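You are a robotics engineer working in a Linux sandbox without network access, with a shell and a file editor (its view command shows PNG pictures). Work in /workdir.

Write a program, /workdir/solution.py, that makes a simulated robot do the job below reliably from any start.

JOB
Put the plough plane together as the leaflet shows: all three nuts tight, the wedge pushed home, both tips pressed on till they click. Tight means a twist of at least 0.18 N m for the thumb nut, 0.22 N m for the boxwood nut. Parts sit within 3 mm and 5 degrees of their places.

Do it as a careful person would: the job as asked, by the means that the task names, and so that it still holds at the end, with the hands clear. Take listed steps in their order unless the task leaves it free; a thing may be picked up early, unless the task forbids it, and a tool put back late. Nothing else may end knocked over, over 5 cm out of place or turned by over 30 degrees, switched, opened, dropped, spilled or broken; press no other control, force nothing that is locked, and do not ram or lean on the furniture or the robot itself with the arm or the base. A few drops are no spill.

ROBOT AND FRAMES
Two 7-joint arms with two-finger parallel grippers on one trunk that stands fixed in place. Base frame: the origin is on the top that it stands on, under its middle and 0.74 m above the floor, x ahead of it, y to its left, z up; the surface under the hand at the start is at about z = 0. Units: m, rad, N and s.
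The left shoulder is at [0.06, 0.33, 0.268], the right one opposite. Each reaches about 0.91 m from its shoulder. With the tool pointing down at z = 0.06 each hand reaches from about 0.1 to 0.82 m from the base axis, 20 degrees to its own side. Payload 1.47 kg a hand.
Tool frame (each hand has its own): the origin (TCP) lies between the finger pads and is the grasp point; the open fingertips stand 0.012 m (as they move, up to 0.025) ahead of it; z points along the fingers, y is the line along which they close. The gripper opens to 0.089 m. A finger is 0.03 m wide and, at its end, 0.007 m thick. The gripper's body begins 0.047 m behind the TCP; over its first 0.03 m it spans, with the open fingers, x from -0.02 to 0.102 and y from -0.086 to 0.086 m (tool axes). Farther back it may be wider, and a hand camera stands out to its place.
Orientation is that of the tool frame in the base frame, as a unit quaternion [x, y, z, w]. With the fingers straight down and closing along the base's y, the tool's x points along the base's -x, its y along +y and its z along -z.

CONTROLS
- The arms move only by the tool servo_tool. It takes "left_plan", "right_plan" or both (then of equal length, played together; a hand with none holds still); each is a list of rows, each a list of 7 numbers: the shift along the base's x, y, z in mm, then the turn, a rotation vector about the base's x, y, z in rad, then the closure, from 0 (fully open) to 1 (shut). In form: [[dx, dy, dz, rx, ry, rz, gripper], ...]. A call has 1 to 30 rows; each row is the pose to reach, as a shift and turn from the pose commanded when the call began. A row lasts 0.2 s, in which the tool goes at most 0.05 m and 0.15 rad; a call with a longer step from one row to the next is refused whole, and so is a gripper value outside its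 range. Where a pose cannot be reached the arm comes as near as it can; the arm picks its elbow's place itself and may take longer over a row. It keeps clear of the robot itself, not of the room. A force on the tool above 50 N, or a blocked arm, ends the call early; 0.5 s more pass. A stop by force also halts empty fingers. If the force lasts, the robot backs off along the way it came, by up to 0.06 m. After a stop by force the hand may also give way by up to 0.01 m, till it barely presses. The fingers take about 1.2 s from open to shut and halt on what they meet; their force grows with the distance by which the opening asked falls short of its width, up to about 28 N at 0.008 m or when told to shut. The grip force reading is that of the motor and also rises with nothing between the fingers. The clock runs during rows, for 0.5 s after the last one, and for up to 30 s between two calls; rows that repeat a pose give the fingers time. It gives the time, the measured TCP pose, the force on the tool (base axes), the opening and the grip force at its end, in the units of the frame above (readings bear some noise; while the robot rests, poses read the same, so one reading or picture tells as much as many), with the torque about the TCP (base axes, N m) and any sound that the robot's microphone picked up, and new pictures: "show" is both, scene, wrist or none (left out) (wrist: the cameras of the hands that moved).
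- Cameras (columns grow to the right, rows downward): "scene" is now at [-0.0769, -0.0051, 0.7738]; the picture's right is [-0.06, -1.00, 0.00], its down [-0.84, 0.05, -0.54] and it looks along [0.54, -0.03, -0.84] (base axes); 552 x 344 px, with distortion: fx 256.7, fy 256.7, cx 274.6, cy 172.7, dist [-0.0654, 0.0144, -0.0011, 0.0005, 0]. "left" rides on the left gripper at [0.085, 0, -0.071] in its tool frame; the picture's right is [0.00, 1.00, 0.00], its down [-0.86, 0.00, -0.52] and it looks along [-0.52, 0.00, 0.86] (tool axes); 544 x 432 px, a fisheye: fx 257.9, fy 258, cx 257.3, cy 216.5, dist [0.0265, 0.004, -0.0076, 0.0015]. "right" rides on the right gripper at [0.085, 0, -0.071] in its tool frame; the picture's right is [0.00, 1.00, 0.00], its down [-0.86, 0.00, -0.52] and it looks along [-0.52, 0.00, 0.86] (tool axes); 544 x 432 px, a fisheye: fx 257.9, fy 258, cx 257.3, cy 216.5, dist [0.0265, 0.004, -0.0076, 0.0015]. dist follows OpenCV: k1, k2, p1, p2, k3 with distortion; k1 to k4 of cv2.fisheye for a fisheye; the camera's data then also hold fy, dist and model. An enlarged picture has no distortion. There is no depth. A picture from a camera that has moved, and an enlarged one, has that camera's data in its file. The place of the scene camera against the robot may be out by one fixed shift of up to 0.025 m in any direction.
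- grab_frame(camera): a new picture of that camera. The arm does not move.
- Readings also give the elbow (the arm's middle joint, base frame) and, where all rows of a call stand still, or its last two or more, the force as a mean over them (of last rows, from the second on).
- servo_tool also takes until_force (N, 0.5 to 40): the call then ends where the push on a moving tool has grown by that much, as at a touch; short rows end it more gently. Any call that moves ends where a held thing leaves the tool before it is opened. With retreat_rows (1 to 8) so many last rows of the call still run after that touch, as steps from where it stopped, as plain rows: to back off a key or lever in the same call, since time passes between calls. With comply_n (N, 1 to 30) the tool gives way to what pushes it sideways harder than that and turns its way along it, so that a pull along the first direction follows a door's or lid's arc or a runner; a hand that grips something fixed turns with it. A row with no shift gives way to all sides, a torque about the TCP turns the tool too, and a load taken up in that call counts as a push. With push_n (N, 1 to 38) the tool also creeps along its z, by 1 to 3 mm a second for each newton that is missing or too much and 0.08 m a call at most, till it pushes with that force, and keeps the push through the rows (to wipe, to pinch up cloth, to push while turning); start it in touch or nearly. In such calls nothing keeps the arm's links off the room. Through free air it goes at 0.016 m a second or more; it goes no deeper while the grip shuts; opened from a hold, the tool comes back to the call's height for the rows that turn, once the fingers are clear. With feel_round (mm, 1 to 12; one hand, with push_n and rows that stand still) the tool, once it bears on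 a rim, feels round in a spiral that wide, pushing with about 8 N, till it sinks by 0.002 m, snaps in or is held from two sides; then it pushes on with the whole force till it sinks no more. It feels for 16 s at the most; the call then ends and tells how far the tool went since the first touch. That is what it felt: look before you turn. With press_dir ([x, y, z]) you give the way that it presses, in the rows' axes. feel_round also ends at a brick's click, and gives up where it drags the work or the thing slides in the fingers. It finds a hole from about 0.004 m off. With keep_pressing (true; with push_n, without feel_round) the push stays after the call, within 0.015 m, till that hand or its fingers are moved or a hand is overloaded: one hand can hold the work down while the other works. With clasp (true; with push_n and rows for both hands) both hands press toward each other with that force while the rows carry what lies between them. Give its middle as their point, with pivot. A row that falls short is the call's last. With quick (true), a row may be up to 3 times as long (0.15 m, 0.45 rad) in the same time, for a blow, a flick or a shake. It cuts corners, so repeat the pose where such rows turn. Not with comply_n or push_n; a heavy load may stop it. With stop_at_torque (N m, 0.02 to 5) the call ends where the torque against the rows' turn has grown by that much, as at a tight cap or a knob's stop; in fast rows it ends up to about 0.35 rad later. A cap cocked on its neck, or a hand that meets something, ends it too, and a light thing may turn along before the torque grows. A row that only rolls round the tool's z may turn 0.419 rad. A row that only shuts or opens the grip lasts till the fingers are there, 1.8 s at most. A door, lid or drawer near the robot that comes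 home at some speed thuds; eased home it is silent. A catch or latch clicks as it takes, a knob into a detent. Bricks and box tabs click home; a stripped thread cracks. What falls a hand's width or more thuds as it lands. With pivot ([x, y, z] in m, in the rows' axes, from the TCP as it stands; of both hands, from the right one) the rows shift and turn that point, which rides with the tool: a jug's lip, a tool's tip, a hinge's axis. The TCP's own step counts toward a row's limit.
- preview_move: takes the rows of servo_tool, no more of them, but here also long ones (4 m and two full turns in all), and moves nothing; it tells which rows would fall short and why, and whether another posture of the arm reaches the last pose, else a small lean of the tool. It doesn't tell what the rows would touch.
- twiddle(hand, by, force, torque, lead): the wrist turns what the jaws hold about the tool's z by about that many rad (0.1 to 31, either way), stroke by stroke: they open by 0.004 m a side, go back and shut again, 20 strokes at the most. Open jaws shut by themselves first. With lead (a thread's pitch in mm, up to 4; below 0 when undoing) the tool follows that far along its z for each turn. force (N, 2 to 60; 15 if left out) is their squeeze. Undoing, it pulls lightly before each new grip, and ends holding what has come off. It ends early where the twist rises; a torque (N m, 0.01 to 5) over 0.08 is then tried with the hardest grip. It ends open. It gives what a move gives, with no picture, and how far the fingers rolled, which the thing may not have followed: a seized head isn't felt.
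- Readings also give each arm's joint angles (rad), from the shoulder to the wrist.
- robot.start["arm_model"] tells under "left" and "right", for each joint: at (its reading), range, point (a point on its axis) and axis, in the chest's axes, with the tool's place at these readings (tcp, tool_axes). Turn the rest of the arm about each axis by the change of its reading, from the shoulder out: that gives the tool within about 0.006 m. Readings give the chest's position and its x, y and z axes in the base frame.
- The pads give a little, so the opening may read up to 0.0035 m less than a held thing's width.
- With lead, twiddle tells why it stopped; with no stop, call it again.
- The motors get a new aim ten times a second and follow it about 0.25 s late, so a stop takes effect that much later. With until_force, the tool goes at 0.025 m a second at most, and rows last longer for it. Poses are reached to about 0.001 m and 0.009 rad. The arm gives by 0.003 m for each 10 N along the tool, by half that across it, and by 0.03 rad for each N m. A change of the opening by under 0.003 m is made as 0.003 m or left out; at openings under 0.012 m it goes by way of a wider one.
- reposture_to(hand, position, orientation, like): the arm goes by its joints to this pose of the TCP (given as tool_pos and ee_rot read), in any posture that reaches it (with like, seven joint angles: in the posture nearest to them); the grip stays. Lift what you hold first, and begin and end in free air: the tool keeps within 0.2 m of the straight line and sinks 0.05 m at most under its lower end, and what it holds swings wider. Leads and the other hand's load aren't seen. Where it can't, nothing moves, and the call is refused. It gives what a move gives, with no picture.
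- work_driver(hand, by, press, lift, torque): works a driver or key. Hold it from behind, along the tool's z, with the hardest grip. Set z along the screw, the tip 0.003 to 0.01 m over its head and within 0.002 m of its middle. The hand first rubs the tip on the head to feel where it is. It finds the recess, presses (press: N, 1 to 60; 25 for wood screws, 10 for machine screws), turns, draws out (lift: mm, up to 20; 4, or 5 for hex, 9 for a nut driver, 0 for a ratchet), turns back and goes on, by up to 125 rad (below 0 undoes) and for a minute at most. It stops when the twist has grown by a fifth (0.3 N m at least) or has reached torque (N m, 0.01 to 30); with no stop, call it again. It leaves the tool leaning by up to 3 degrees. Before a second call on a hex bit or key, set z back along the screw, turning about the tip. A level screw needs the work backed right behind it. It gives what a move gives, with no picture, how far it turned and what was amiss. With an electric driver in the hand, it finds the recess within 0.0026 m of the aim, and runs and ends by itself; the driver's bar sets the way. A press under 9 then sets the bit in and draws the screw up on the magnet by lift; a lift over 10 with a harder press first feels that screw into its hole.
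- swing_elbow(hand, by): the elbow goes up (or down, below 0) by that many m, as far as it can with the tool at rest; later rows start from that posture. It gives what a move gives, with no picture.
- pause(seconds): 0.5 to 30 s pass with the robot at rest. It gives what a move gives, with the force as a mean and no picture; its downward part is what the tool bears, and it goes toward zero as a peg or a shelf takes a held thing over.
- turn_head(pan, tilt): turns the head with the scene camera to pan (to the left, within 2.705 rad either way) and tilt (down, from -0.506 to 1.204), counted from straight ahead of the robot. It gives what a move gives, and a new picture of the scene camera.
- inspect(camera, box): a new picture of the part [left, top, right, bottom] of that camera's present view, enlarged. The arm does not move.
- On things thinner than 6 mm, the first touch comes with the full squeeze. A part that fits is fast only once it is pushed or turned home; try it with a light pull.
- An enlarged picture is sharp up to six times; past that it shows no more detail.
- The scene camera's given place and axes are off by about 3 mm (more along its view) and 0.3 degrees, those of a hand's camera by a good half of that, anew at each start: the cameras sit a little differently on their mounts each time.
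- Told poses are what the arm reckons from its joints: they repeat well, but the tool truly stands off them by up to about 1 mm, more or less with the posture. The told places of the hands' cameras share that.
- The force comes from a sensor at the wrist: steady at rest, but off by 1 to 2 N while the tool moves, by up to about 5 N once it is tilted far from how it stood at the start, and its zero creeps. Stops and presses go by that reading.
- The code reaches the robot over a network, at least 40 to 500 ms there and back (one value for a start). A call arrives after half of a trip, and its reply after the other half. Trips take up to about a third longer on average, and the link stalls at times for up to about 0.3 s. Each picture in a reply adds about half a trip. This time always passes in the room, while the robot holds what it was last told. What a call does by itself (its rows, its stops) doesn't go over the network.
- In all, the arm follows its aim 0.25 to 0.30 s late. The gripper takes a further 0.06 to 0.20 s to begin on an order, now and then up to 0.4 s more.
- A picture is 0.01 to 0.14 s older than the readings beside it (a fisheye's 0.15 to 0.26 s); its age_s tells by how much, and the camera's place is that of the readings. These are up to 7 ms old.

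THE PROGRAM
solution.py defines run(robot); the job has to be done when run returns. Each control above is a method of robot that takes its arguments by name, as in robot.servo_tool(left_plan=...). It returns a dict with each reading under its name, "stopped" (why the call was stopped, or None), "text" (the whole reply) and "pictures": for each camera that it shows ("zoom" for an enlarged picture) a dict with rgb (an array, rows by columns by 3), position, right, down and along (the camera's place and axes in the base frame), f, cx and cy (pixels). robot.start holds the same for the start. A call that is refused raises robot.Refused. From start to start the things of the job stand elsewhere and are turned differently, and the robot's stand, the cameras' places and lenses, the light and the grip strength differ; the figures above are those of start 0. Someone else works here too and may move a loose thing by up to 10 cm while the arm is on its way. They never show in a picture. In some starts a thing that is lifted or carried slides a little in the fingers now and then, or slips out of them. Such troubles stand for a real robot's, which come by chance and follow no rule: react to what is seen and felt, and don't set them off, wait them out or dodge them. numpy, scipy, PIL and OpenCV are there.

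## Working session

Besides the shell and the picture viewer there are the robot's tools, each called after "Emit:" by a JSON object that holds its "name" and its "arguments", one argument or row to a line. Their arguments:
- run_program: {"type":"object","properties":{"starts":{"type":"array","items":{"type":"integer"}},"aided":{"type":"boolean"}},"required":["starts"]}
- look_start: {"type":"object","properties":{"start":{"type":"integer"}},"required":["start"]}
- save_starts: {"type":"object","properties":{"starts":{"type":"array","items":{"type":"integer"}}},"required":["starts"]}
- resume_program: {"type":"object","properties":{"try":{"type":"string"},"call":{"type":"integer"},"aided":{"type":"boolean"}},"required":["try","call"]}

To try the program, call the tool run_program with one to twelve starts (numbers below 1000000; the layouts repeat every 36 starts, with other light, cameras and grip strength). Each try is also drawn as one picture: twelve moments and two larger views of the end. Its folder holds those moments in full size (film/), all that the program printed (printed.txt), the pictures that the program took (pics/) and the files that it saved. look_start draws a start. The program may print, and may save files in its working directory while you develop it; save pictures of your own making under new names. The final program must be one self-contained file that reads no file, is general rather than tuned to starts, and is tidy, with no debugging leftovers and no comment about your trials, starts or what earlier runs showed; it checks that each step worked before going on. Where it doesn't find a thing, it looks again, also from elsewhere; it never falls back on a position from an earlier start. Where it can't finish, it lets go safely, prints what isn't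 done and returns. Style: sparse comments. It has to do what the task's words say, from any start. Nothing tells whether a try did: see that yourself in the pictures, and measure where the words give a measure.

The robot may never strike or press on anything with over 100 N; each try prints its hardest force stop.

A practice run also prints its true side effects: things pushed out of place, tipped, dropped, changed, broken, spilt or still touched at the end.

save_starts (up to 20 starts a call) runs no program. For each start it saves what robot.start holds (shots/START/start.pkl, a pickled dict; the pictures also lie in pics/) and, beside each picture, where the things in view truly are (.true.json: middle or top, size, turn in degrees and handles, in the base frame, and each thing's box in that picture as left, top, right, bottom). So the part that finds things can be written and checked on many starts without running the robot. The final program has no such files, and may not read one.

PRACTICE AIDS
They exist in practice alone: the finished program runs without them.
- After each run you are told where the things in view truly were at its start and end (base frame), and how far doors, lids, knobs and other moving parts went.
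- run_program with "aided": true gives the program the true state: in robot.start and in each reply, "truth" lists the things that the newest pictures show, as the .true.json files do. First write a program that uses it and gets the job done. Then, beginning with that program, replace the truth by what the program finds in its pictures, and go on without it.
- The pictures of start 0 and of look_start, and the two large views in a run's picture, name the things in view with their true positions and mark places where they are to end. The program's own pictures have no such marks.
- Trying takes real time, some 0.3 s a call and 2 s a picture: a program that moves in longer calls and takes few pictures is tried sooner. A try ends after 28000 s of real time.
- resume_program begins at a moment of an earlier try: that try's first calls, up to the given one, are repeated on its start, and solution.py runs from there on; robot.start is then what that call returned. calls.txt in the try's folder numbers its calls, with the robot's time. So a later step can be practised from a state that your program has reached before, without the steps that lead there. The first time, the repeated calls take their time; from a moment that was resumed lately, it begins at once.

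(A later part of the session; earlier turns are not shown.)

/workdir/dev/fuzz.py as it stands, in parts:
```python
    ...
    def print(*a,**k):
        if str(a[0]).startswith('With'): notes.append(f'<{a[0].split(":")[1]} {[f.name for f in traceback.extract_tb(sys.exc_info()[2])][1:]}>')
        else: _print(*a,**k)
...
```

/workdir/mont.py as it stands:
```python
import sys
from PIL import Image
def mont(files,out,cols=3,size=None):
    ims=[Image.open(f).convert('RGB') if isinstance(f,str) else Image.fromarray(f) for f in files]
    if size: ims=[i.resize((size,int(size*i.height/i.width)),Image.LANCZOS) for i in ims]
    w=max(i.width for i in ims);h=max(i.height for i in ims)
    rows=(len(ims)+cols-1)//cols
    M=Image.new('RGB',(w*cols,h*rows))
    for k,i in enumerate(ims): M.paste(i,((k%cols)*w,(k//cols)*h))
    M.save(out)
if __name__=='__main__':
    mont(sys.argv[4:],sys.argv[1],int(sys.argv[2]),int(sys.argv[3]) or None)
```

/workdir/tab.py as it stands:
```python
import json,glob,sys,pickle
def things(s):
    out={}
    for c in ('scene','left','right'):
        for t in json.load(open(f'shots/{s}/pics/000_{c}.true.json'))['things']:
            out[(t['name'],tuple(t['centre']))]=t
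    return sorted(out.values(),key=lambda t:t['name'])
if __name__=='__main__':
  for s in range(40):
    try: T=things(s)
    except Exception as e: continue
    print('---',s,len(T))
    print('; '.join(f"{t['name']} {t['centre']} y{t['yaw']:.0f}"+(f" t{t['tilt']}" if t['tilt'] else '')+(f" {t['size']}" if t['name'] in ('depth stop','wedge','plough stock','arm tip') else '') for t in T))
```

```bash
cd /workdir && cat dev/f_find.py dev/g_plan.py
```

```text
# ---------------------------------------------------------------- finding things

class Chart:
    """What the pictures from one place show, laid out on the table's plane."""

    def __init__(self, views, middle, half, cell, things=(), balls=()):
        self.views, self.eye, self.cell = views, views[0].pose.p, cell
        n = int(np.ceil(half / cell / 2))
        self.size = 4 * n
        self.corner = middle[:2] - 2 * n * cell
        axis = (4 * np.arange(n) + 1.5) * cell
        ground = grid(self.corner[0] + axis, self.corner[1] + axis, [0]).reshape(n, n, 3)
        image, best = np.zeros((self.size, self.size, 3), np.float32), np.zeros((self.size, self.size), np.float32)
        for view in views:
            uv = view.project(ground)
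            frame = vec(*view.rgb.shape[1::-1])
            inner = np.minimum(uv, frame - 1 - uv).min(-1) * view.inside(uv)
            blur = 0.4 * cell / view.pixel(middle)
            rgb = cv2.GaussianBlur(view.rgb, (0, 0), blur) if blur > 0.5 else view.rgb
            uv, inner = (cv2.resize(x.astype(np.float32), best.shape) for x in (uv, inner))
            inner[cv2.erode(inner, np.ones((7, 7))) <= 0] = 0
            image[inner > best] = np.log(cv2.remap(rgb, uv, None, cv2.INTER_LINEAR)[inner > best] + 8.0)
            best = np.maximum(best, inner)
        self.open = (best > 0) & ~self.cover([*things, *views[0].blockers], balls)
        self.edges = self.directions(image) * (cv2.erode(best, np.ones((7, 7))) > 0)
        r, g, b = np.moveaxis(image - self.background(image), -1, 0)
        light = (r + g + b) / 3
        tints = {"red": r - g > 0.16, "yellow": (g - b > 0.13) & (r - g < 0.22),
                 "white": (light > 0.22) & (g - b < 0.16), "dark": (light < -0.28) & (r - g < 0.14)}
        tints["brass"] = tints["yellow"] | tints["white"]
        self.tint = {name: mask & self.open for name, mask in tints.items()}

    def background(self, image):
        size = (max(8, int(self.size * self.cell / 0.006)),) * 2
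        small, seen = (cv2.resize(x, size, interpolation=cv2.INTER_AREA) for x in (image, self.open.astype(np.float32)))
        seen = seen > 0.99
        ground = usual = np.median(small[seen], 0) if seen.any() else np.zeros(3)
        for limit in (0.5, 0.25, 0.15):
            d = small - ground
            weight = (seen & (np.abs(d.mean(2)) < limit) & (np.ptp(d, axis=2) < 0.2)).astype(np.float32)[..., None]
            total, share = (ndimage.gaussian_filter(x, (5, 5, 0)) for x in (small * weight, weight))
            ground = (total + 0.002 * usual) / (share + 0.002)
        return cv2.resize(ground.astype(np.float32), self.open.shape)

    @staticmethod
    def directions(image):
        """For eight directions, how clearly an edge runs that way near each cell."""
        gx, gy = (cv2.Sobel(cv2.GaussianBlur(image, (0, 0), 0.7), cv2.CV_32F, dy, 1 - dy) / 8 for dy in (0, 1))
        xx, yy, xy = (gx * gx).sum(2), (gy * gy).sum(2), (gx * gy).sum(2)
        strength, normal = np.sqrt(xx + yy), 0.5 * np.arctan2(2 * xy, xx - yy)
        strength = np.maximum(strength - 0.02, 0) / (strength + 0.05)
        return np.array([cv2.GaussianBlur(cv2.dilate(strength * np.maximum(0, -np.cos(2 * (normal - a))) ** 2, np.ones((2, 2))), (0, 0), 0.8)
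                         for a in np.arange(8, dtype=np.float32) * np.float32(np.pi / 8)])

    def cells(self, points):
        """Where the sight lines through these points meet the table."""
        stretch = self.eye[2] / np.maximum(self.eye[2] - points[..., 2:], 0.03 * self.eye[2])
        return (self.eye[:2] + (points[..., :2] - self.eye[:2]) * stretch - self.corner) / self.cell

    def cover(self, things, balls=()):
        mask = np.zeros((self.size, self.size), np.uint8)
        patches = [face for shape, pose in things for face in pose(shape.faces)]
        for ball in balls:
            across = Rotation.align_vectors([ball[:3] - self.eye], [UP])[0].apply([level(a) for a in ROUND[::2]])
            patches += [ball[:3] + 1.1 * ball[3] * across] * bool(norm(ball[:3] - self.eye) > 2 * ball[3])
        for patch in patches:
            if patch[:, 2].min() < self.eye[2]:
                cv2.fillConvexPoly(mask, np.rint(self.cells(patch)[:, ::-1]).astype(np.int32), 1)
        return mask > 0

    def spots(self, mask, grow):
        near = cv2.dilate(mask.astype(np.uint8), np.ones((2 * int(grow / self.cell) + 1,) * 2))
        found = np.argwhere(near[::2, ::2]) * 2 * self.cell + self.corner
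        return np.c_[found, np.zeros(len(found))]

    def traced(self, shape, pose, spacing, most):
        """Points on the edges of a shape that show from here, with their cells and directions."""
        eye = pose.inv()(self.eye)
        points, along = shape.samples(eye, spacing)
        shown = np.arange(0, len(points), len(points) // most + 1)
        shown = shown[~hidden(eye, points[shown], shape.faces)]
        points, along = pose(points[shown]), along[shown] @ pose.m.T
        at = self.cells(points)
        way = self.cells(points + 1e-4 * along) - at
        return points, at, np.rint(np.arctan2(way[:, 1], way[:, 0]) * 8 / np.pi).astype(int) % 8

    def without(self, things):
        """Rub out the edges of things that are known."""
        mask = np.zeros(self.edges.shape, np.uint8)
        for shape, pose in things:
            _, at, layer = self.traced(shape, pose, self.cell, 4000)
            at = np.clip(np.rint(at), 0, self.size - 1).astype(int)
            mask[layer, at[:, 0], at[:, 1]] = 1
        self.edges *= ndimage.maximum_filter(mask, (3, 5, 5), mode="wrap") == 0
        return self

    def evidence(self, shape, rest, spots, spacing=4):
        """How well the edges of a shape match at each of some spots close together, and how many cells they take up."""
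        centre = spots.mean(0)
        points, cells, layer = self.traced(shape, rest.shifted(centre), spacing * self.cell, 480 // spacing)
        offsets = ((spots - centre)[:, None, :2] / self.cell).astype(np.float32)
        stretch = (self.eye[2] / (self.eye[2] - points[:, 2:])).astype(np.float32)
        at = np.clip((cells + 0.5).astype(np.float32) + offsets * stretch, 0, self.size - 1).astype(np.int32)
        seen = self.open[at[..., 0], at[..., 1]]
        score = (self.edges[layer, at[..., 0], at[..., 1]] * seen).sum(1) / np.maximum(seen.sum(1), 0.7 * len(points) + 1)
        return score, len(np.unique(cells // spacing @ [1000, 1]))

    def scan(self, shape, rests, spots, count, apart):
        """The most promising poses of a shape that lies in one of these ways, each at a spot of its own."""
        best, which, out = np.zeros(len(spots)), np.zeros(len(spots), int), []
        groups = np.floor(spots[:, :2] / (0.3 * self.eye[2])) @ [1000, 1]
        for group, (i, rest) in product(np.unique(groups), enumerate(rests)):
            chosen = np.flatnonzero(groups == group)
            score = self.evidence(shape, rest, spots[chosen])[0]
            better = score > best[chosen]
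            which[chosen[better]], best[chosen[better]] = i, score[better]
        while len(out) < count and best.max(initial=0) > 0.12:
            i = np.argmax(best)
            out.append(rests[which[i]].shifted(spots[i]))
            self.scores = getattr(self, 'scores', []) + [best[i]]  #DBG
            best[norm(spots - spots[i]) < apart] = 0
        return out

    def rank(self, shape, rests, spots, count):
        """The ways of lying that account for the most edges, each at its best spot."""
        found = [(score.max() * size ** 0.5, rest.shifted(spots[score.argmax()]))
                 for rest in rests for score, size in [self.evidence(shape, rest, spots, 2)]]
        return [pose for _, pose in sorted(found, key=lambda pair: -pair[0])[:count]]

    def facing(self, point, radius):
        """The pictures that are needed to take in this place."""
        room = [np.minimum(uv, vec(*v.rgb.shape[1::-1]) - uv).min() * v.pixel(point) for v in self.views for uv in [v.project(point)]]
        order = np.argsort(room)[::-1]
        return [self.views[i] for i in (order[:1] if max(room) > radius else order[:3]) if room[i] > -radius]


def turns(count, middle=(0, 0, 0)):
    return [flat([0, 0, 0], a) * Pose(-np.array(middle) * [1, 1, 0]) for a in np.arange(count) * 2 * np.pi / count]


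def fixture(chart, shape, rests, spots, things=(), rise=0.0):
    """The best pose of a large fixed thing, and its support."""
    size = norm(np.ptp(shape.faces.reshape(-1, 3), axis=0)) / 2
    return best_of(fit(chart.facing(pose.p, size), shape, pose, 3 * chart.cell, 3 * chart.cell / size, rise, others=things)
                   for pose in chart.scan(shape, rests, spots, 3, 0.02))


def lies(kind, cell, fallen):
    """For each way of lying on the table, upright first, a part's poses at the origin in all its turns."""
    return [[turn * rest for turn in turns(max(24, int(2.5 * kind.radius / cell)) if kind.spins(rest) else 1)]
            for rest in [kind.laid(np.eye(3))] + kind.falls * fallen]


def propped(kind):
    """The ways in which a part may lie with one side, or all of it, on something else."""
    out = []
    for rest in turns(1 if kind.round else 24, kind.middle):
        out += [rest.shifted(UP * z) for z in (0.008, 0.016)]
        for tilted in (rest.turned(level(a) * tilt, np.zeros(3)) for a in ROUND[::3] for tilt in (0.25, 0.48)):
            out.append(tilted.shifted(-UP * tilted(kind.corners)[:, 2].min()))
    return out


def askew(kind):
    """A part's poses with one point on the table, turned every way."""
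    downs = [np.sin(a) * X - np.cos(a) * UP for a in ROUND[1:12]] if kind.round else DIRECTIONS[::7]
    return [turn * kind.laid(Rotation.align_vectors([-UP], [down])[0].as_matrix()) for down in downs for turn in turns(24)]


def candidates(chart, room, kind, count, rests, ledge=0.0):
    """Poses at which a part of this kind may lie in one of these ways, each with its merit.

    `ledge` is the height of what it lies on, or None if that may be anything.
    """
    spots = chart.spots(cv2.erode(chart.tint[kind.colour].astype(np.uint8), np.ones((2, 2))), 0.012)
    spots = spots[(room.far_things(spots) > 0.008) & (spots[:, 0] > -0.03) & (norm(spots - room.fence.p) < 0.55)]
    spots, loose = spots[norm(np.abs(spots) - ARM_FOOT) > 0.07], ledge != 0
    if ledge is not None:
        spots[:, 2] = ledge
        free = room.near_things(spots + 0.003 * UP, table=False)
        spots = spots[(free > 0) & (free < 0.006) if ledge else free > 0.004]
    out = []
    for pose in chart.scan(kind.shape, rests, spots, count, 0.004 if ledge is None else 0.012):
        views = chart.facing(pose(kind.middle), kind.radius)
        pose, support = fit(views, kind.shape, pose, 3 * chart.cell, kind.spins(pose) * 3 * chart.cell / kind.radius,
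                            0.004 * loose, 0.15 * loose, room.shapes(), whole=0.6)
        part, patch = Part(kind, pose), chart.cover([(kind.shape, pose)])
        seen = (patch & chart.open).sum() / max(1, patch.sum())
        mistakes = sum(1 - 0.75 * p.confirmed for p in room.lost if p.kind is kind and norm(p.middle - part.middle) < 0.025)
        if room.near_things(part.corners).min() > -0.005:
            doubts = loose + (ledge is None and kind is not STOP) + part.fallen + max(0, mistakes - 0.5)
            support -= 0.7 * borrowed(views, kind.shape, pose, room.shapes())
            out.append(((support - 0.08 * doubts) * min(1.0, 0.4 + seen), kind, pose, chart))
    return out


def detect(views, middle, half, wanted, room, balls=()):
    """Add to the room the parts, at most so many of each kind, that these pictures show.

    Parts on the table come first, then those that are propped up, then strays on the jig or the rack.
    """
    cells = {kind: {STOCK: 0.0025, TIP: 0.0007 if room.mislaid(TIP) else 0.0012}.get(kind, 0.0012) for kind in wanted}
    charts = {cell: Chart(views, middle, half, cell, room.shapes(RACK), balls) for cell in set(cells.values())}
    pool, wanted, known = [], dict(wanted), room.shapes()
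    for stage in ("table", "propped", "ledges"):
        for kind in filter(wanted.get, wanted):
            cell, mislaid = cells[kind], room.mislaid(kind)
            if stage == "table":
                for rests in lies(kind, cell, mislaid):
                    pool += candidates(charts[cell], room, kind, 2 * wanted[kind] + 4, rests)
            elif stage == "propped" and (mislaid or kind is STOP):
                pool += candidates(charts[cell], room, kind, 4, propped(kind), None)
            elif stage == "ledges" and mislaid:
                chart = Chart(views, room.fence.p, 0.4, cell, balls=balls).without(known)
                for ledge, rests in product(LEDGES, lies(kind, cell, True)):
                    pool += candidates(chart, room, kind, 2, rests, ledge)
        found = []
        for merit, kind, pose, chart in sorted(pool, key=lambda c: -c[0] - 3 * c[1].radius):
            if not wanted[kind] or merit < (0.5 if stage != "table" else 0.62 if kind is not STOP else 9):
                continue
            patch = chart.cover([(kind.shape, pose)])
            share = chart.tint[kind.colour][patch].sum() / max((patch & chart.open).sum(), 0.5 * patch.sum(), 1)
            note('cand', stage, kind.name, pose.p, round(merit, 2), round(share, 2))  #DBG
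            if share > (0.18 if kind is TIP else 0.35):
                found.append(Part(kind, pose))
                found[-1].support = merit  #DBG
                wanted[kind] -= 1
                for other in {chart, *charts.values()}:
                    taken = cv2.dilate(other.cover([(kind.shape, pose)]).astype(np.uint8), np.ones((3, 3))) > 0
                    other.tint = {name: mask & ~taken for name, mask in other.tint.items()}
        room.parts += found


# ---------------------------------------------------------------- choosing grips

SLACK, WIDE = 0.008, 0.026
STANCES = [(lean, 0) for lean in (0, .15, .3, .5, .7, .9, 1.1, -.25, -.5)] + [(0, edge) for edge in (.006, -.006, .011, -.011)]
LEANS = (0, .3, .6, .9, 1.1, 1.25, -.3, -.5)
TILTS = [pointing(0, lean) for lean in LEANS] + [rot(side * X) @ pointing(0) for side in (.5, -.5, .75, -.75, .95, -.95)]


class Grasp:
    """A hand, its pose in the frame of the part that it takes, and the part's width there.

    For a part that has fallen over, `lie` is the pose in which it is to be let go.
    """

    def __init__(self, hand, tool, width, stance=None, lie=None):
        self.hand, self.tool, self.width, self.stance, self.lie = hand, tool, width, stance, lie


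def from_above(grip, floor, yaw, lean, edge):
    point, _, width, low = grip
    m = pointing(yaw, lean)
    edge -= 0.015 * np.clip(lean / 0.8, -1, 1)
    height = max(low, floor + np.clip(low, 0.0003, 0.0015) + (0.015 - abs(edge)) * abs(np.sin(lean)))
    return Pose(point + UP * height - m @ [edge, 0, finger_reach(width)], m)


def way_out(m):
    """The direction in which a hand with these axes leaves a part: upward and back, between the pads."""
    return unit(UP - m[..., 2] - m[..., 1] * m[..., 2, 1:2])


def backed(pose, by=0.045):
    return pose.shifted(way_out(pose.m) * by)


def rate(rig, h, poses, width, skip=None):
    """How awkward each pose is for this hand; infinite where it cannot go."""
    cost = np.full(len(poses), np.inf)
    p, m = stacked(poses)
    spare = np.minimum(*(rig.hand_clearance(h, p + way_out(m) * d, m, width, skip) for d in (0, 0.015)))
    for swivel in (0.0, 0.45, -0.45, 0.9):
        todo = np.flatnonzero((spare > 0) & (cost > 0.6 * abs(swivel) + 0.5))
        if len(todo):
            q, sound = rig.arms[h].postures([poses[i] for i in todo], swivel)
            todo, q = todo[sound], q[sound]
        if len(todo):
            room = rig.clearance(h, q, width, other=False)
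            price = (0.12 * q[:, 6] ** 2 + 0.6 * abs(swivel) + 20 * np.maximum(0, 0.04 - room)
                     + 2 * np.maximum(0, 0.9 - q[:, 3]) + np.where(room < 0.014, np.inf, 0))
            cost[todo] = np.minimum(cost[todo], price)
    return cost + 300 * np.maximum(0, 0.005 - spare)


def blind(room, part, poses):
    """Whether something hides the part from the camera of a hand that is about to come down to each pose."""
    eyes = np.array([backed(x)(CAMERA.p) for x in poses])
    lines = part.middle + np.linspace(0.1, 0.7, 13)[:, None, None] * (eyes - part.middle)
    return room.near_things(lines, part).min(0) < 0.002


def reach_costs(rig, h, part, tools, width, skip=None):
    poses = [part.pose * tool for tool in tools]
    walled = rig.room.fence.inv()(rig.arms[h].shoulder)[1] > 0.15
    return rate(rig, h, poses, width + SLACK, skip) + 1.2 * blind(rig.room, part, poses) + 0.4 * walled + 1.2 * part.balks[h]


def grasps(rig, part, grips, stances):
    """The workable grasps on an upright part, each with its cost."""
    rim = part.pose.p + np.array([0.021 * level(a) for a in ROUND])
    out, floor = [], min(0.0, -rig.room.near_things(rim, part).min()) if part.kind is WASHER else 0.0
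    for h in HANDS:
        for rank, grip in enumerate(grips):
            options = [Grasp(h, from_above(grip, floor, yaw, *stance), grip[2], (rank, *stance))
                       for yaw in (ROUND if grip[1] is None else [grip[1]]) for stance in stances]
            costs = reach_costs(rig, h, part, [g.tool for g in options], grip[2], part)
            out += [(cost + np.abs(g.stance) @ [0.15, 1.5, 75], g) for cost, g in zip(costs, options) if cost < np.inf]
    return sorted(out, key=lambda pair: pair[0])


def underside(tool, width):
    """The height of the hand's lowest point."""
    balls = hand_balls(width)
    return (tool(balls[:, :3])[:, 2] - balls[:, 3]).min()


def righting(kind, tool, width):
    """The pose in which a part in this hold is best let go so that it topples upright, or toward that, and its cost."""
    lies = [kind.laid(m @ tool.m.T) for m in TILTS]
    drops = np.maximum(0, 0.002 - vec(*(underside(lie * tool, width + WIDE) for lie in lies)))
    costs = 40 * drops + [2 * kind.upset(-lie.m[2]) + 50 * lie(kind.middle)[2] + 0.2 * Pose(m=m).tilt for lie, m in zip(lies, TILTS)]
    best = np.argmin(costs)
    return lies[best].shifted(UP * drops[best]), costs[best]


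def pinches(rig, part):
    """The workable grasps on a part that has fallen over, each with its cost."""
    out, down = [], -part.pose.m[2]
    for point, axis, width in part.kind.pinches:
        slant, options = abs(axis @ down), []
        if slant > (0.14 if part.kind.round else 0.93):
            continue
        z = unit(down - axis * (axis @ down))
        for y, lean, (edge, depth, _) in product((axis, -axis), LEANS, grid([0, -.006, .006, -.011, .011], [.003, .007], [0])):
            m = np.c_[np.cross(y, z), y, z] @ rot(lean * Y)
            tool = Pose(point - m @ [edge, 0, finger_reach(width) - depth], m)
            if underside(part.pose * tool, width + SLACK) > 0.0003:
                lie, cost = righting(part.kind, tool, width)
                options.append((cost + 0.6 * abs(lean) + slant + 30 * abs(edge) - 50 * depth, tool, lie))
        options, known = sorted(options, key=lambda option: option[0]), len(out)
        while options and len(out) == known:
            batch, options = options[:40], options[40:]
            for h in HANDS:
                costs = reach_costs(rig, h, part, [tool for _, tool, _ in batch], width)
                out += [(cost + price, Grasp(h, tool, width, lie=lie)) for cost, (price, tool, lie) in zip(costs, batch) if cost < np.inf]
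    return sorted(out, key=lambda pair: pair[0])
```

```bash
cd /workdir && ls runs | tail -20; cat lg3.sh; C=200 ./lg3.sh runs/$(ls runs | grep 051 | head -1 | sed 's/_.*//') "245" 80 2>/dev/null | head -100
```

```text
050_start236
050_start237
050_start238
050_start239
050_start240
050_start241
050_start242
050_start243
051_start238
051_start244
051_start245
051_start246
051_start247
051_start248
051_start249
051_start250
051_start251
051_start252
051_start253
051_start254
#!/bin/bash
# story without calls: lg3.sh run [pattern to start from] [lines]
grep -v "^ *lie\|^  #\|z-free\|^target\|^lift\|^checkpoint" $1/log.txt | sed -n "/${2:-DROP}/,\$p" | sed 's/^noticed.*; missing/noticed missing/; s/np.float64//g; s/  */ /g' | uniq -c | sed 's/^ *1 //' | cut -c1-${C:-170} | head -${3:-60}
```

```bash
cd /workdir && C=260 ./lg3.sh runs/051_start245 "fence" 70; python3 - <<'E'
import sys; sys.path.insert(0,'.')
from tab import things
for t in things(29).items() if isinstance(things(29),dict) else things(29): print(t)
E
```

```text
fence [ 0.49 -0.03 -0.01] [(array([ 0.50, -0.03, -0.00]), (0.68)), (array([ 0.50, -0.04, -0.00]), (0.61))]
leaflet [ 0.50 -0.28 -0.00] 0.79
rack [ 0.30 0.04 -0.00] 0.77
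noticed missing []
== pick spacer collar [ 0.42 0.03 -0.00] []
calib left [ 0.25 -1.34 -2.61] 0.97
look spacer collar [ 2.60 -1.93 0.00] -0.0 0.45 tilt 0.0 
FAILED the spacer collar is not where it was ['pick:1870', 'take:1687', 'close_look:1632', 'lose:1620']
noticed missing []
== pick spacer collar [0.43 0.03 0.00] []
look spacer collar [-8.19 -2.45 18.66] -7.02 0.58 tilt 90.01 
look spacer collar [ 9.96 -10.93 4.28] 3.58 0.63 tilt 88.14 
look spacer collar [2.74 7.23 2.33] 84.9 0.64 tilt 141.34 
look spacer collar [18.48 10.93 9.61] -9.98 0.51 tilt 134.17 
FAILED the spacer collar cannot be made out ['pick:1870', 'take:1693']
== pick spacer collar [0.45 0.04 0.03] []
look spacer collar [-23.40 -4.24 -34.87] -71.48 0.48 tilt 0.0 
look spacer collar [ 4.26 -4.55 31.02] 16.46 0.56 tilt 89.29 
look spacer collar [ -2.30 -15.43 -3.95] -28.25 0.56 tilt 92.48 
look spacer collar [ 2.13 4.40 -8.42] 4.71 0.61 tilt 90.01 
FAILED the spacer collar cannot be made out ['pick:1870', 'take:1693']
== pick spacer collar [0.43 0.02 0.02] []
look spacer collar [ -3.80 14.81 -18.66] 7.08 0.34 tilt 0.0 
FAILED the spacer collar is not where it was ['pick:1870', 'take:1687', 'close_look:1632', 'lose:1620']
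noticed missing ['spacer collar']
noticed missing []
== pick spacer collar [ 0.42 0.03 -0.00] [((1.71), 'left', (0, 0.011)), ((1.78), 'left', (0.15, 0))]
look spacer collar [ 9.93 -16.77 12.51] 78.51 0.7 tilt 133.64 
FAILED no hand can get at the spacer collar ['pick:1866', 'take:1675']
== pick spacer collar [0.43 0.02 0.01] []
calib right [ 0.59 -0.02 -1.75] 0.98
look spacer collar [-0.37 -1.40 -0.10] 1.74 0.67 tilt 134.85 
look spacer collar [6.48 5.13 6.24] 92.87 0.65 tilt 90.01 
look spacer collar [-13.24 11.63 -18.66] -173.12 0.41 tilt 0.0 
FAILED the spacer collar is not where it was ['pick:1870', 'take:1687', 'close_look:1632', 'lose:1620']
noticed missing []
== pick spacer collar [0.43 0.03 0.00] [((1.19), 'left', (0, 0)), ((1.28), 'left', (-0.25, 0))]
look spacer collar [ 8.64 -10.89 16.30] 78.44 0.7 tilt 132.99 
FAILED no hand can get at the spacer collar ['pick:1866', 'take:1675']
== pick spacer collar [0.43 0.02 0.02] []
look spacer collar [ -8.82 10.87 -12.68] -77.14 0.58 tilt 1.01 
look spacer collar [-1.04 0.88 -3.62] -1.31 0.53 tilt 0.0 
== pick spacer collar [ 0.50 0.09 -0.00] [((0.0), 'left', (0, 0)), ((0.01), 'left', (0, 0))]
look spacer collar [-1.64 -0.70 0.00] -57.3 0.47 tilt 0.0 
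look spacer collar [0.60 0.62 0.00] -0.0 0.41 tilt 0.0 
FAILED the spacer collar is not where it was ['pick:1866', 'take:1687', 'close_look:1632', 'lose:1620']
noticed missing ['spacer collar']
noticed missing []
== pick spacer collar [0.49 0.09 0.00] [((0.0), 'left', (0, 0)), ((0.01), 'left', (0, 0))]
look spacer collar [ 2.08 -1.56 0.00] -0.0 0.42 tilt 0.0 
FAILED the spacer collar is not where it was ['pick:1866', 'take:1687', 'close_look:1632', 'lose:1620']
      7 noticed missing ['spacer collar']
noticed missing []
== pick spacer collar [ 0.35 -0.15 0.00] [((0.0), 'left', (0, 0)), ((0.01), 'left', (0, 0))]
look spacer collar [ 2.31 -1.62 0.00] -0.0 0.69 tilt 0.0 
fence [ 1.34 -2.03 -0.00] -0.22 0.73
held [ 0.49 -0.11 1.00] -0.0 0.74 free [ 0.19 -0.02 0.16] [-0.15 0.36 0.00] 0.74
feel 0 in by 11.0
gap spacer collar [-0.26 -0.46 0.19] 0.52 
== pick spacer collar [ 0.76 -0.09 0.05] []
look spacer collar [ 5.09 3.42 -0.00] 0.05 0.59 tilt 89.91 
FAILED the spacer collar was not caught by the fingers ['pick:1870', 'take:1700', 'lose:1620']
     21 noticed missing ['spacer collar']
{'name': 'arm tip', 'centre': [0.432, 0.148, 0.009], 'size': [0.015, 0.015, 0.017], 'yaw': 44.0, 'tilt': 0, 'foot_top_z': [0.0, 0.017], 'box': [410, 172, 421, 182]}
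{'name': 'arm tip', 'centre': [0.404, -0.128, 0.009], 'size': [0.015, 0.015, 0.017], 'yaw': 127.0, 'tilt': 0, 'foot_top_z': [0.0, 0.017], 'box': [256, 149, 267, 160]}
{'name': 'boxwood nut', 'centre': [0.186, -0.228, 0.008], 'size': [0.039, 0.039, 0.016], 'yaw': 85.0, 'tilt': 0, 'foot_top_z': [0.0, 0.016], 'box': [172, -4, 207, 28]}
{'name': 'boxwood nut', 'centre': [0.271, -0.042, 0.008], 'size': [0.039, 0.039, 0.016], 'yaw': -18.0, 'tilt': 0, 'foot_top_z': [0.0, 0.016], 'box': [308, 54, 339, 84]}
{'name': 'brass washer', 'centre': [0.305, 0.035, 0.019], 'size': [0.035, 0.035, 0.004], 'yaw': -180.0, 'tilt': 0, 'foot_top_z': [0.017, 0.021], 'box': [361, 83, 387, 112]}
{'name': 'brass washer', 'centre': [0.25, 0.035, 0.019], 'size': [0.035, 0.035, 0.004], 'yaw': 180.0, 'tilt': 0, 'foot_top_z': [0.017, 0.021], 'box': [363, 46, 392, 76]}
{'name': 'depth stop', 'centre': [0.436, 0.027, 0.021], 'size': [0.044, 0.048, 0.018], 'yaw': -7.0, 'tilt': 0, 'foot_top_z': [0.012, 0.03], 'box': [342, 166, 378, 195]}
{'name': 'leaflet', 'centre': [0.491, -0.375, 0.133], 'size': [0.42, 0.193, 0.265], 'yaw': 179.0, 'tilt': 0, 'foot_top_z': [0.0, 0.265], 'box': [-35, 71, 197, 386]}
{'name': 'plough fence', 'centre': [0.5, -0.056, 0.061], 'size': [0.2, 0.074, 0.105], 'yaw': 180.0, 'tilt': 0, 'foot_top_z': [0.008, 0.113], 'box': [280, 154, 338, 281]}
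{'name': 'plough stock', 'centre': [0.749, -0.078, 0.02], 'size': [0.2, 0.068, 0.04], 'yaw': 32.0, 'tilt': 0, 'foot_top_z': [0.0, 0.04], 'box': [252, 272, 315, 334]}
{'name': 'spacer collar', 'centre': [0.352, -0.151, 0.006], 'size': [0.037, 0.037, 0.012], 'yaw': 60.0, 'tilt': 0, 'foot_top_z': [0.0, 0.012], 'box': [233, 108, 260, 134]}
{'name': 'spacer collar', 'centre': [0.425, 0.033, 0.006], 'size': [0.037, 0.037, 0.012], 'yaw': 128.0, 'tilt': 0, 'foot_top_z': [0.0, 0.012], 'box': [347, 158, 371, 179]}
{'name': 'thumb nut', 'centre': [0.354, 0.123, 0.008], 'size': [0.026, 0.026, 0.015], 'yaw': 30.0, 'tilt': 0, 'foot_top_z': [0.0, 0.015], 'box': [405, 124, 423, 144]}
{'name': 'wedge', 'centre': [0.49, -0.198, 0.006], 'size': [0.094, 0.021, 0.011], 'yaw': -40.0, 'tilt': 0, 'foot_top_z': [0.0, 0.011], 'box': [202, 182, 240, 224]}
```

```bash
cd /workdir && ls runs/051_start245 | head -60; grep -n "noticed" runs/051_start245/log.txt | head -2 | cut -c1-900; sed -n 1,80p dev/lib.py; sed -n 1,140p dev/dbg.py
```

```text
calls.txt
ck0.pkl
ck1.pkl
film
film.png
log.txt
o020_look.jpg
o027_look.jpg
o030_look.jpg
o033_look.jpg
o036_look.jpg
o038_look.jpg
o041_look.jpg
o044_look.jpg
o046_look.jpg
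o049_look.jpg
o066_look.jpg
o072_look.jpg
o075_look.jpg
o079_look.jpg
o087_look.jpg
o090_look.jpg
o092_look.jpg
o100_look.jpg
o102_look.jpg
o118_look.jpg
o174_look.jpg
o179_bring.jpg
o185_gap.jpg
o187_look.jpg
pics
printed.txt
solution.py
v001.pkl
v002.pkl
v003.pkl
v008.pkl
v009.pkl
v010.pkl
v011.pkl
v012.pkl
v013.pkl
v014.pkl
v015.pkl
v016.pkl
v017.pkl
v020.pkl
v022.pkl
v023.pkl
v024.pkl
v025.pkl
v027.pkl
v030.pkl
v033.pkl
v036.pkl
v038.pkl
v041.pkl
v044.pkl
v046.pkl
v049.pkl
8:noticed brass washer [303.29  35.66  17.00] 0.00; brass washer [248.49  35.51  17.00] 0.00; stock [749.70 -78.61   0.00] 0.76; wedge [ 489.24 -197.04    0.00] 0.87; thumb nut [352.25 123.45  -0.00] 0.92; spacer collar [ 350.56 -150.05    0.00] 0.88; boxwood nut [ 184.39 -227.75   -0.00] 0.83; boxwood nut [269.33 -41.50   0.00] 0.80; arm tip [429.98 149.19  -0.00] 0.69; arm tip [ 402.75 -127.49   -0.00] 0.65; depth stop [441.48  22.19   0.00] 0.79; spacer collar [423.33  33.72  -0.00] 0.59; missing []
17:noticed brass washer [303.29  35.66  17.00] 0.00; brass washer [248.49  35.51  17.00] 0.00; stock [749.70 -78.61   0.00] 0.76; wedge [ 489.24 -197.04    0.00] 0.87; thumb nut [352.25 123.45  -0.00] 0.92; spacer collar [ 350.56 -150.05    0.00] 0.88; boxwood nut [ 184.39 -227.75   -0.00] 0.83; boxwood nut [269.33 -41.50   0.00] 0.80; arm tip [429.98 149.19  -0.00] 0.69; arm tip [ 402.75 -127.49   -0.00] 0.65; depth stop [441.48  22.19   0.00] 0.79; spacer collar [426.36  32.00   0.00] 0.53; missing []
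import sys,pickle,time,glob,json; sys.path.insert(0,'/workdir')
for f in PIECES if 'PIECES' in globals() else ('a_geom','b_arm','d_shape','e_parts'): exec(compile(''.join(l if '#DBG' not in l or f=='f_find' else '\n' for l in open(f'/workdir/dev/{f}.py')),f'/workdir/dev/{f}.py','exec'))
from mont import mont
np.set_printoptions(precision=2,suppress=True,linewidth=200)
def draw(v,items,scale=1):
    im=v.rgb.copy() if scale==1 else cv2.resize(v.rgb,None,fx=scale,fy=scale,interpolation=cv2.INTER_CUBIC)
    for sh,po,*rest in items:
        o=Outline(v,sh,po,0.001,*rest)
        if len(o.uv)==0: continue
        for p,s in zip(o.uv,o.support()): cv2.circle(im,tuple(np.int32(((p+.5)*scale-.5)*16)),14,(0,255,0) if s else (255,0,0),-1,cv2.LINE_AA,4)
    return im
def start(s): return pickle.load(open(f'/workdir/shots/{s}/start.pkl','rb'))
def tool(st,h): return Pose(st[h+'_tool_pos'],Rotation.from_quat(st[h+'_ee_rot']).as_matrix())
def loadv(f,err=True):
    d=pickle.load(open(f,'rb')); d['rgb']=cv2.imdecode(d['rgb'],1); v=View(d); K={k.name:k for k in (COLLAR,STOCK,STOP,THUMB,WASHER,NUT,WEDGE,TIP)}
    if 'tool' in d:
        t=Pose(*d['tool'][:2]); t=t.shifted(v.pose.p-t(CAMERA.p)); v.tool=t
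        if err: v.pose=v.pose.shifted(t.m@d['lens_error'])
        v.blockers=[(hand_shape(d['tool'][2]),t)]; v.width=d['tool'][2]
    v.parts=[(K[n],Pose(p,m),held,fitted) for n,p,m,held,fitted in d['parts']]; v.room=[None if x is None else Pose(*x) for x in d['room']]
    return v
def note(*a): pass

import pickle as _pk, time as _tm, os as _os, json as _js
from PIL import Image as _Im
np.set_printoptions(precision=2, suppress=True, linewidth=200, floatmode='fixed')
_LOG=open('log.txt','w')
_SEEN=[]; _N=[0]; _T0=_tm.time()
def log(*a):
    print(*[round(x,2) if isinstance(x,float) else x for x in a],file=_LOG); _LOG.flush()
_SKIP=('left_','right_','chest','head pan','time_s','left joints allow','right joints allow')
def debug_call(rig,name,args,reply):
    _N[0]+=1; rig.truth=reply.get('truth') or getattr(rig,'truth',[])
    if _N[0]==1: _SEEN.extend((t['name'],vec(*t['centre'])) for t in rig.robot.start.get('truth') or [])
    for t in reply.get('truth') or []:
        c=vec(*t['centre'])
        if not any(n==t['name'] and norm(c-p)<.004 for n,p in _SEEN):
            _SEEN.append((t['name'],c))
            if c[2]<.03 or t['tilt']>10: log('    TRUTH new',t['name'],c/MM,'yaw',t['yaw'],'tilt',t['tilt'])
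    if name=='inspect': return
    h=args.get('hand') or args.get('camera') or ('left' if 'left_plan' in args else 'right')
    a={k:(len(v) if k.endswith('plan') else np.round(v,3).tolist() if isinstance(v,list) else v) for k,v in args.items() if k not in('hand','orientation','position')}
    extra=[l for l in reply['text'].split('\n') if not l.startswith(_SKIP)]
    s=''
    if h in HANDS and h+'_tool_pos' in reply:
        s=f"p{reply[h+'_tool_pos']} F{reply[h+'_force']} T{reply[h+'_ft_torque']} w{reply[h+'_grip_width']} g{reply[h+'_finger_force']}"
    log(f"  #{_N[0]} t{reply.get('time_s')} r{_tm.time()-_T0:.0f} {name[:5]} {' '.join(f'{k}={v}' for k,v in a.items())} {s}".replace(', ',','),*extra)
def keep(name,obj):
    _pk.dump(obj,open(name+'.pkl','wb'))
def show(name,rgb):
    _Im.fromarray(rgb).save(name+'.png')
def debug_picture(rig,camera,picture):
    d=dict(picture); d['camera']=camera; d['truth']=getattr(rig,'truth',[])
    if camera in HANDS:
        x=rig.reading(camera); d['tool']=(x.p,x.m,rig.width(camera)); d['lens_error']=rig.lens_error[camera]
    r=rig.room; d['parts']=[(p.kind.name,p.pose.p,p.pose.m,p.held,p.fitted) for p in r.parts]
    d['room']=[None if x is None else (x.p,x.m) for x in (r.fence,r.rack,r.leaflet)]
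    d['rgb']=cv2.imencode('.png',d['rgb'])[1]
    keep(f'v{_N[0]:03d}',d)
def overlay(v,name,items):
    im=v.rgb.copy()
    for sh,po,*rest in items:
        o=Outline(v,sh,po,0.001,*rest)
        if len(o.uv)==0: continue
        for p,s in zip(o.uv,o.support()): cv2.circle(im,tuple(np.int32(p*16)),14,(0,255,0) if s else (255,0,0),-1,cv2.LINE_AA,4)
    _Im.fromarray(im).save(f'o{_N[0]:03d}_{name}.jpg',quality=90)
def note(*a): pass
def where():
    import traceback,sys
    return [f'{f.name}:{f.lineno}' for f in traceback.extract_tb(sys.exc_info()[2])][1:]
def truth_note(rig,kind,pose):
    T=[t for t in getattr(rig,'truth',[]) if kind.name in t['name']]
    if not T: return ''
    t=min(T,key=lambda t:norm(vec(*t['centre'])-pose(kind.middle)))
    return f"[{kind.name[:5]} truth-seen {pose.m.T@(vec(*t['centre'])-pose(kind.middle))/MM if not kind.round else (vec(*t['centre'])-pose(kind.middle))/MM} tilt {t['tilt']}]"
_K={k.name:k for k in (COLLAR,STOCK,STOP,THUMB,WASHER,NUT,WEDGE,TIP)}
_RES=[None]
if RESUME: Job.find_fence=lambda s:None; _search=Job.search; Job.search=lambda s,*a,**k:_search(s,*a,**k) if a or k else None
def checkpoint(job,i):
    rig,room=job.rig,job.room; P=lambda x:None if x is None else (x.p,x.m); Q=lambda x:None if x is None else Pose(*x)
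    if RESUME and _RES[0] is None:
        d=_pk.load(open(RESUME,'rb')); _RES[0]=d['i']; _N[0]=d['n']
        room.parts=[]
        for n,p,m,f in d['parts']: room.parts.append(Part(_K[n],Pose(p,m))); room.parts[-1].fitted=f
        room.fence,room.rack,room.leaflet=[Q(x) for x in d['room']]
        for s,(k,pl) in zip(job.seats,d['seats']): s.part=None if k is None else room.parts[k]; s.place=Q(pl)
        job.parked,job.calibrated,rig.lens_error,rig.closure,job.hand,rig.resting=d['misc']
        rig.lens={}
        for n,(shape,p,m,f,c,model,dist) in d['lens'].items():
            rig.lens[n]=View(dict(rgb=np.zeros(shape,np.uint8),position=p,right=m[:,0],down=m[:,1],along=m[:,2],f=f[0],fy=f[1],cx=c[0],cy=c[1],model=model,dist=dist))
    if _RES[0] is not None and i<_RES[0]: return True
    if ONLY and i not in ONLY: return True
    if STOP_AT is not None and i>STOP_AT: return True
    keep(f'ck{i}',dict(i=i,n=_N[0],parts=[(p.kind.name,p.pose.p,p.pose.m,p.fitted) for p in room.parts],room=[P(x) for x in (room.fence,room.rack,room.leaflet)],
        seats=[(None if s.part is None else room.parts.index(s.part),P(s.place)) for s in job.seats],lens={n:(v.rgb.shape,v.told.p,v.told.m,v.f,v.centre,v.model,v.dist) for n,v in rig.lens.items()},misc=(job.parked,job.calibrated,rig.lens_error,rig.closure,job.hand,rig.resting)))
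    log('checkpoint',i,'after call',_N[0])
    if STOP_AT is not None and i>=STOP_AT: return True
    return False
def dump(job,name,**more):
    rig,r=job.rig,job.room
    keep(f'{name}{_N[0]}',dict(state={k:v for k,v in rig.state.items() if k!='pictures'},parts=[(p.kind.name,p.pose.p,p.pose.m,p.held,p.fitted) for p in r.parts],
        room=[None if x is None else (x.p,x.m) for x in (r.fence,r.rack,r.leaflet)],load=rig.load,**more))
```

```bash
cd /workdir && python3 mont.py /tmp/m.png 3 500 runs/051_start245/o020_look.jpg runs/051_start245/o027_look.jpg runs/051_start245/o066_look.jpg runs/051_start245/o092_look.jpg runs/051_start245/o100_look.jpg runs/051_start245/o118_look.jpg && echo ok
```

```text
ok
```

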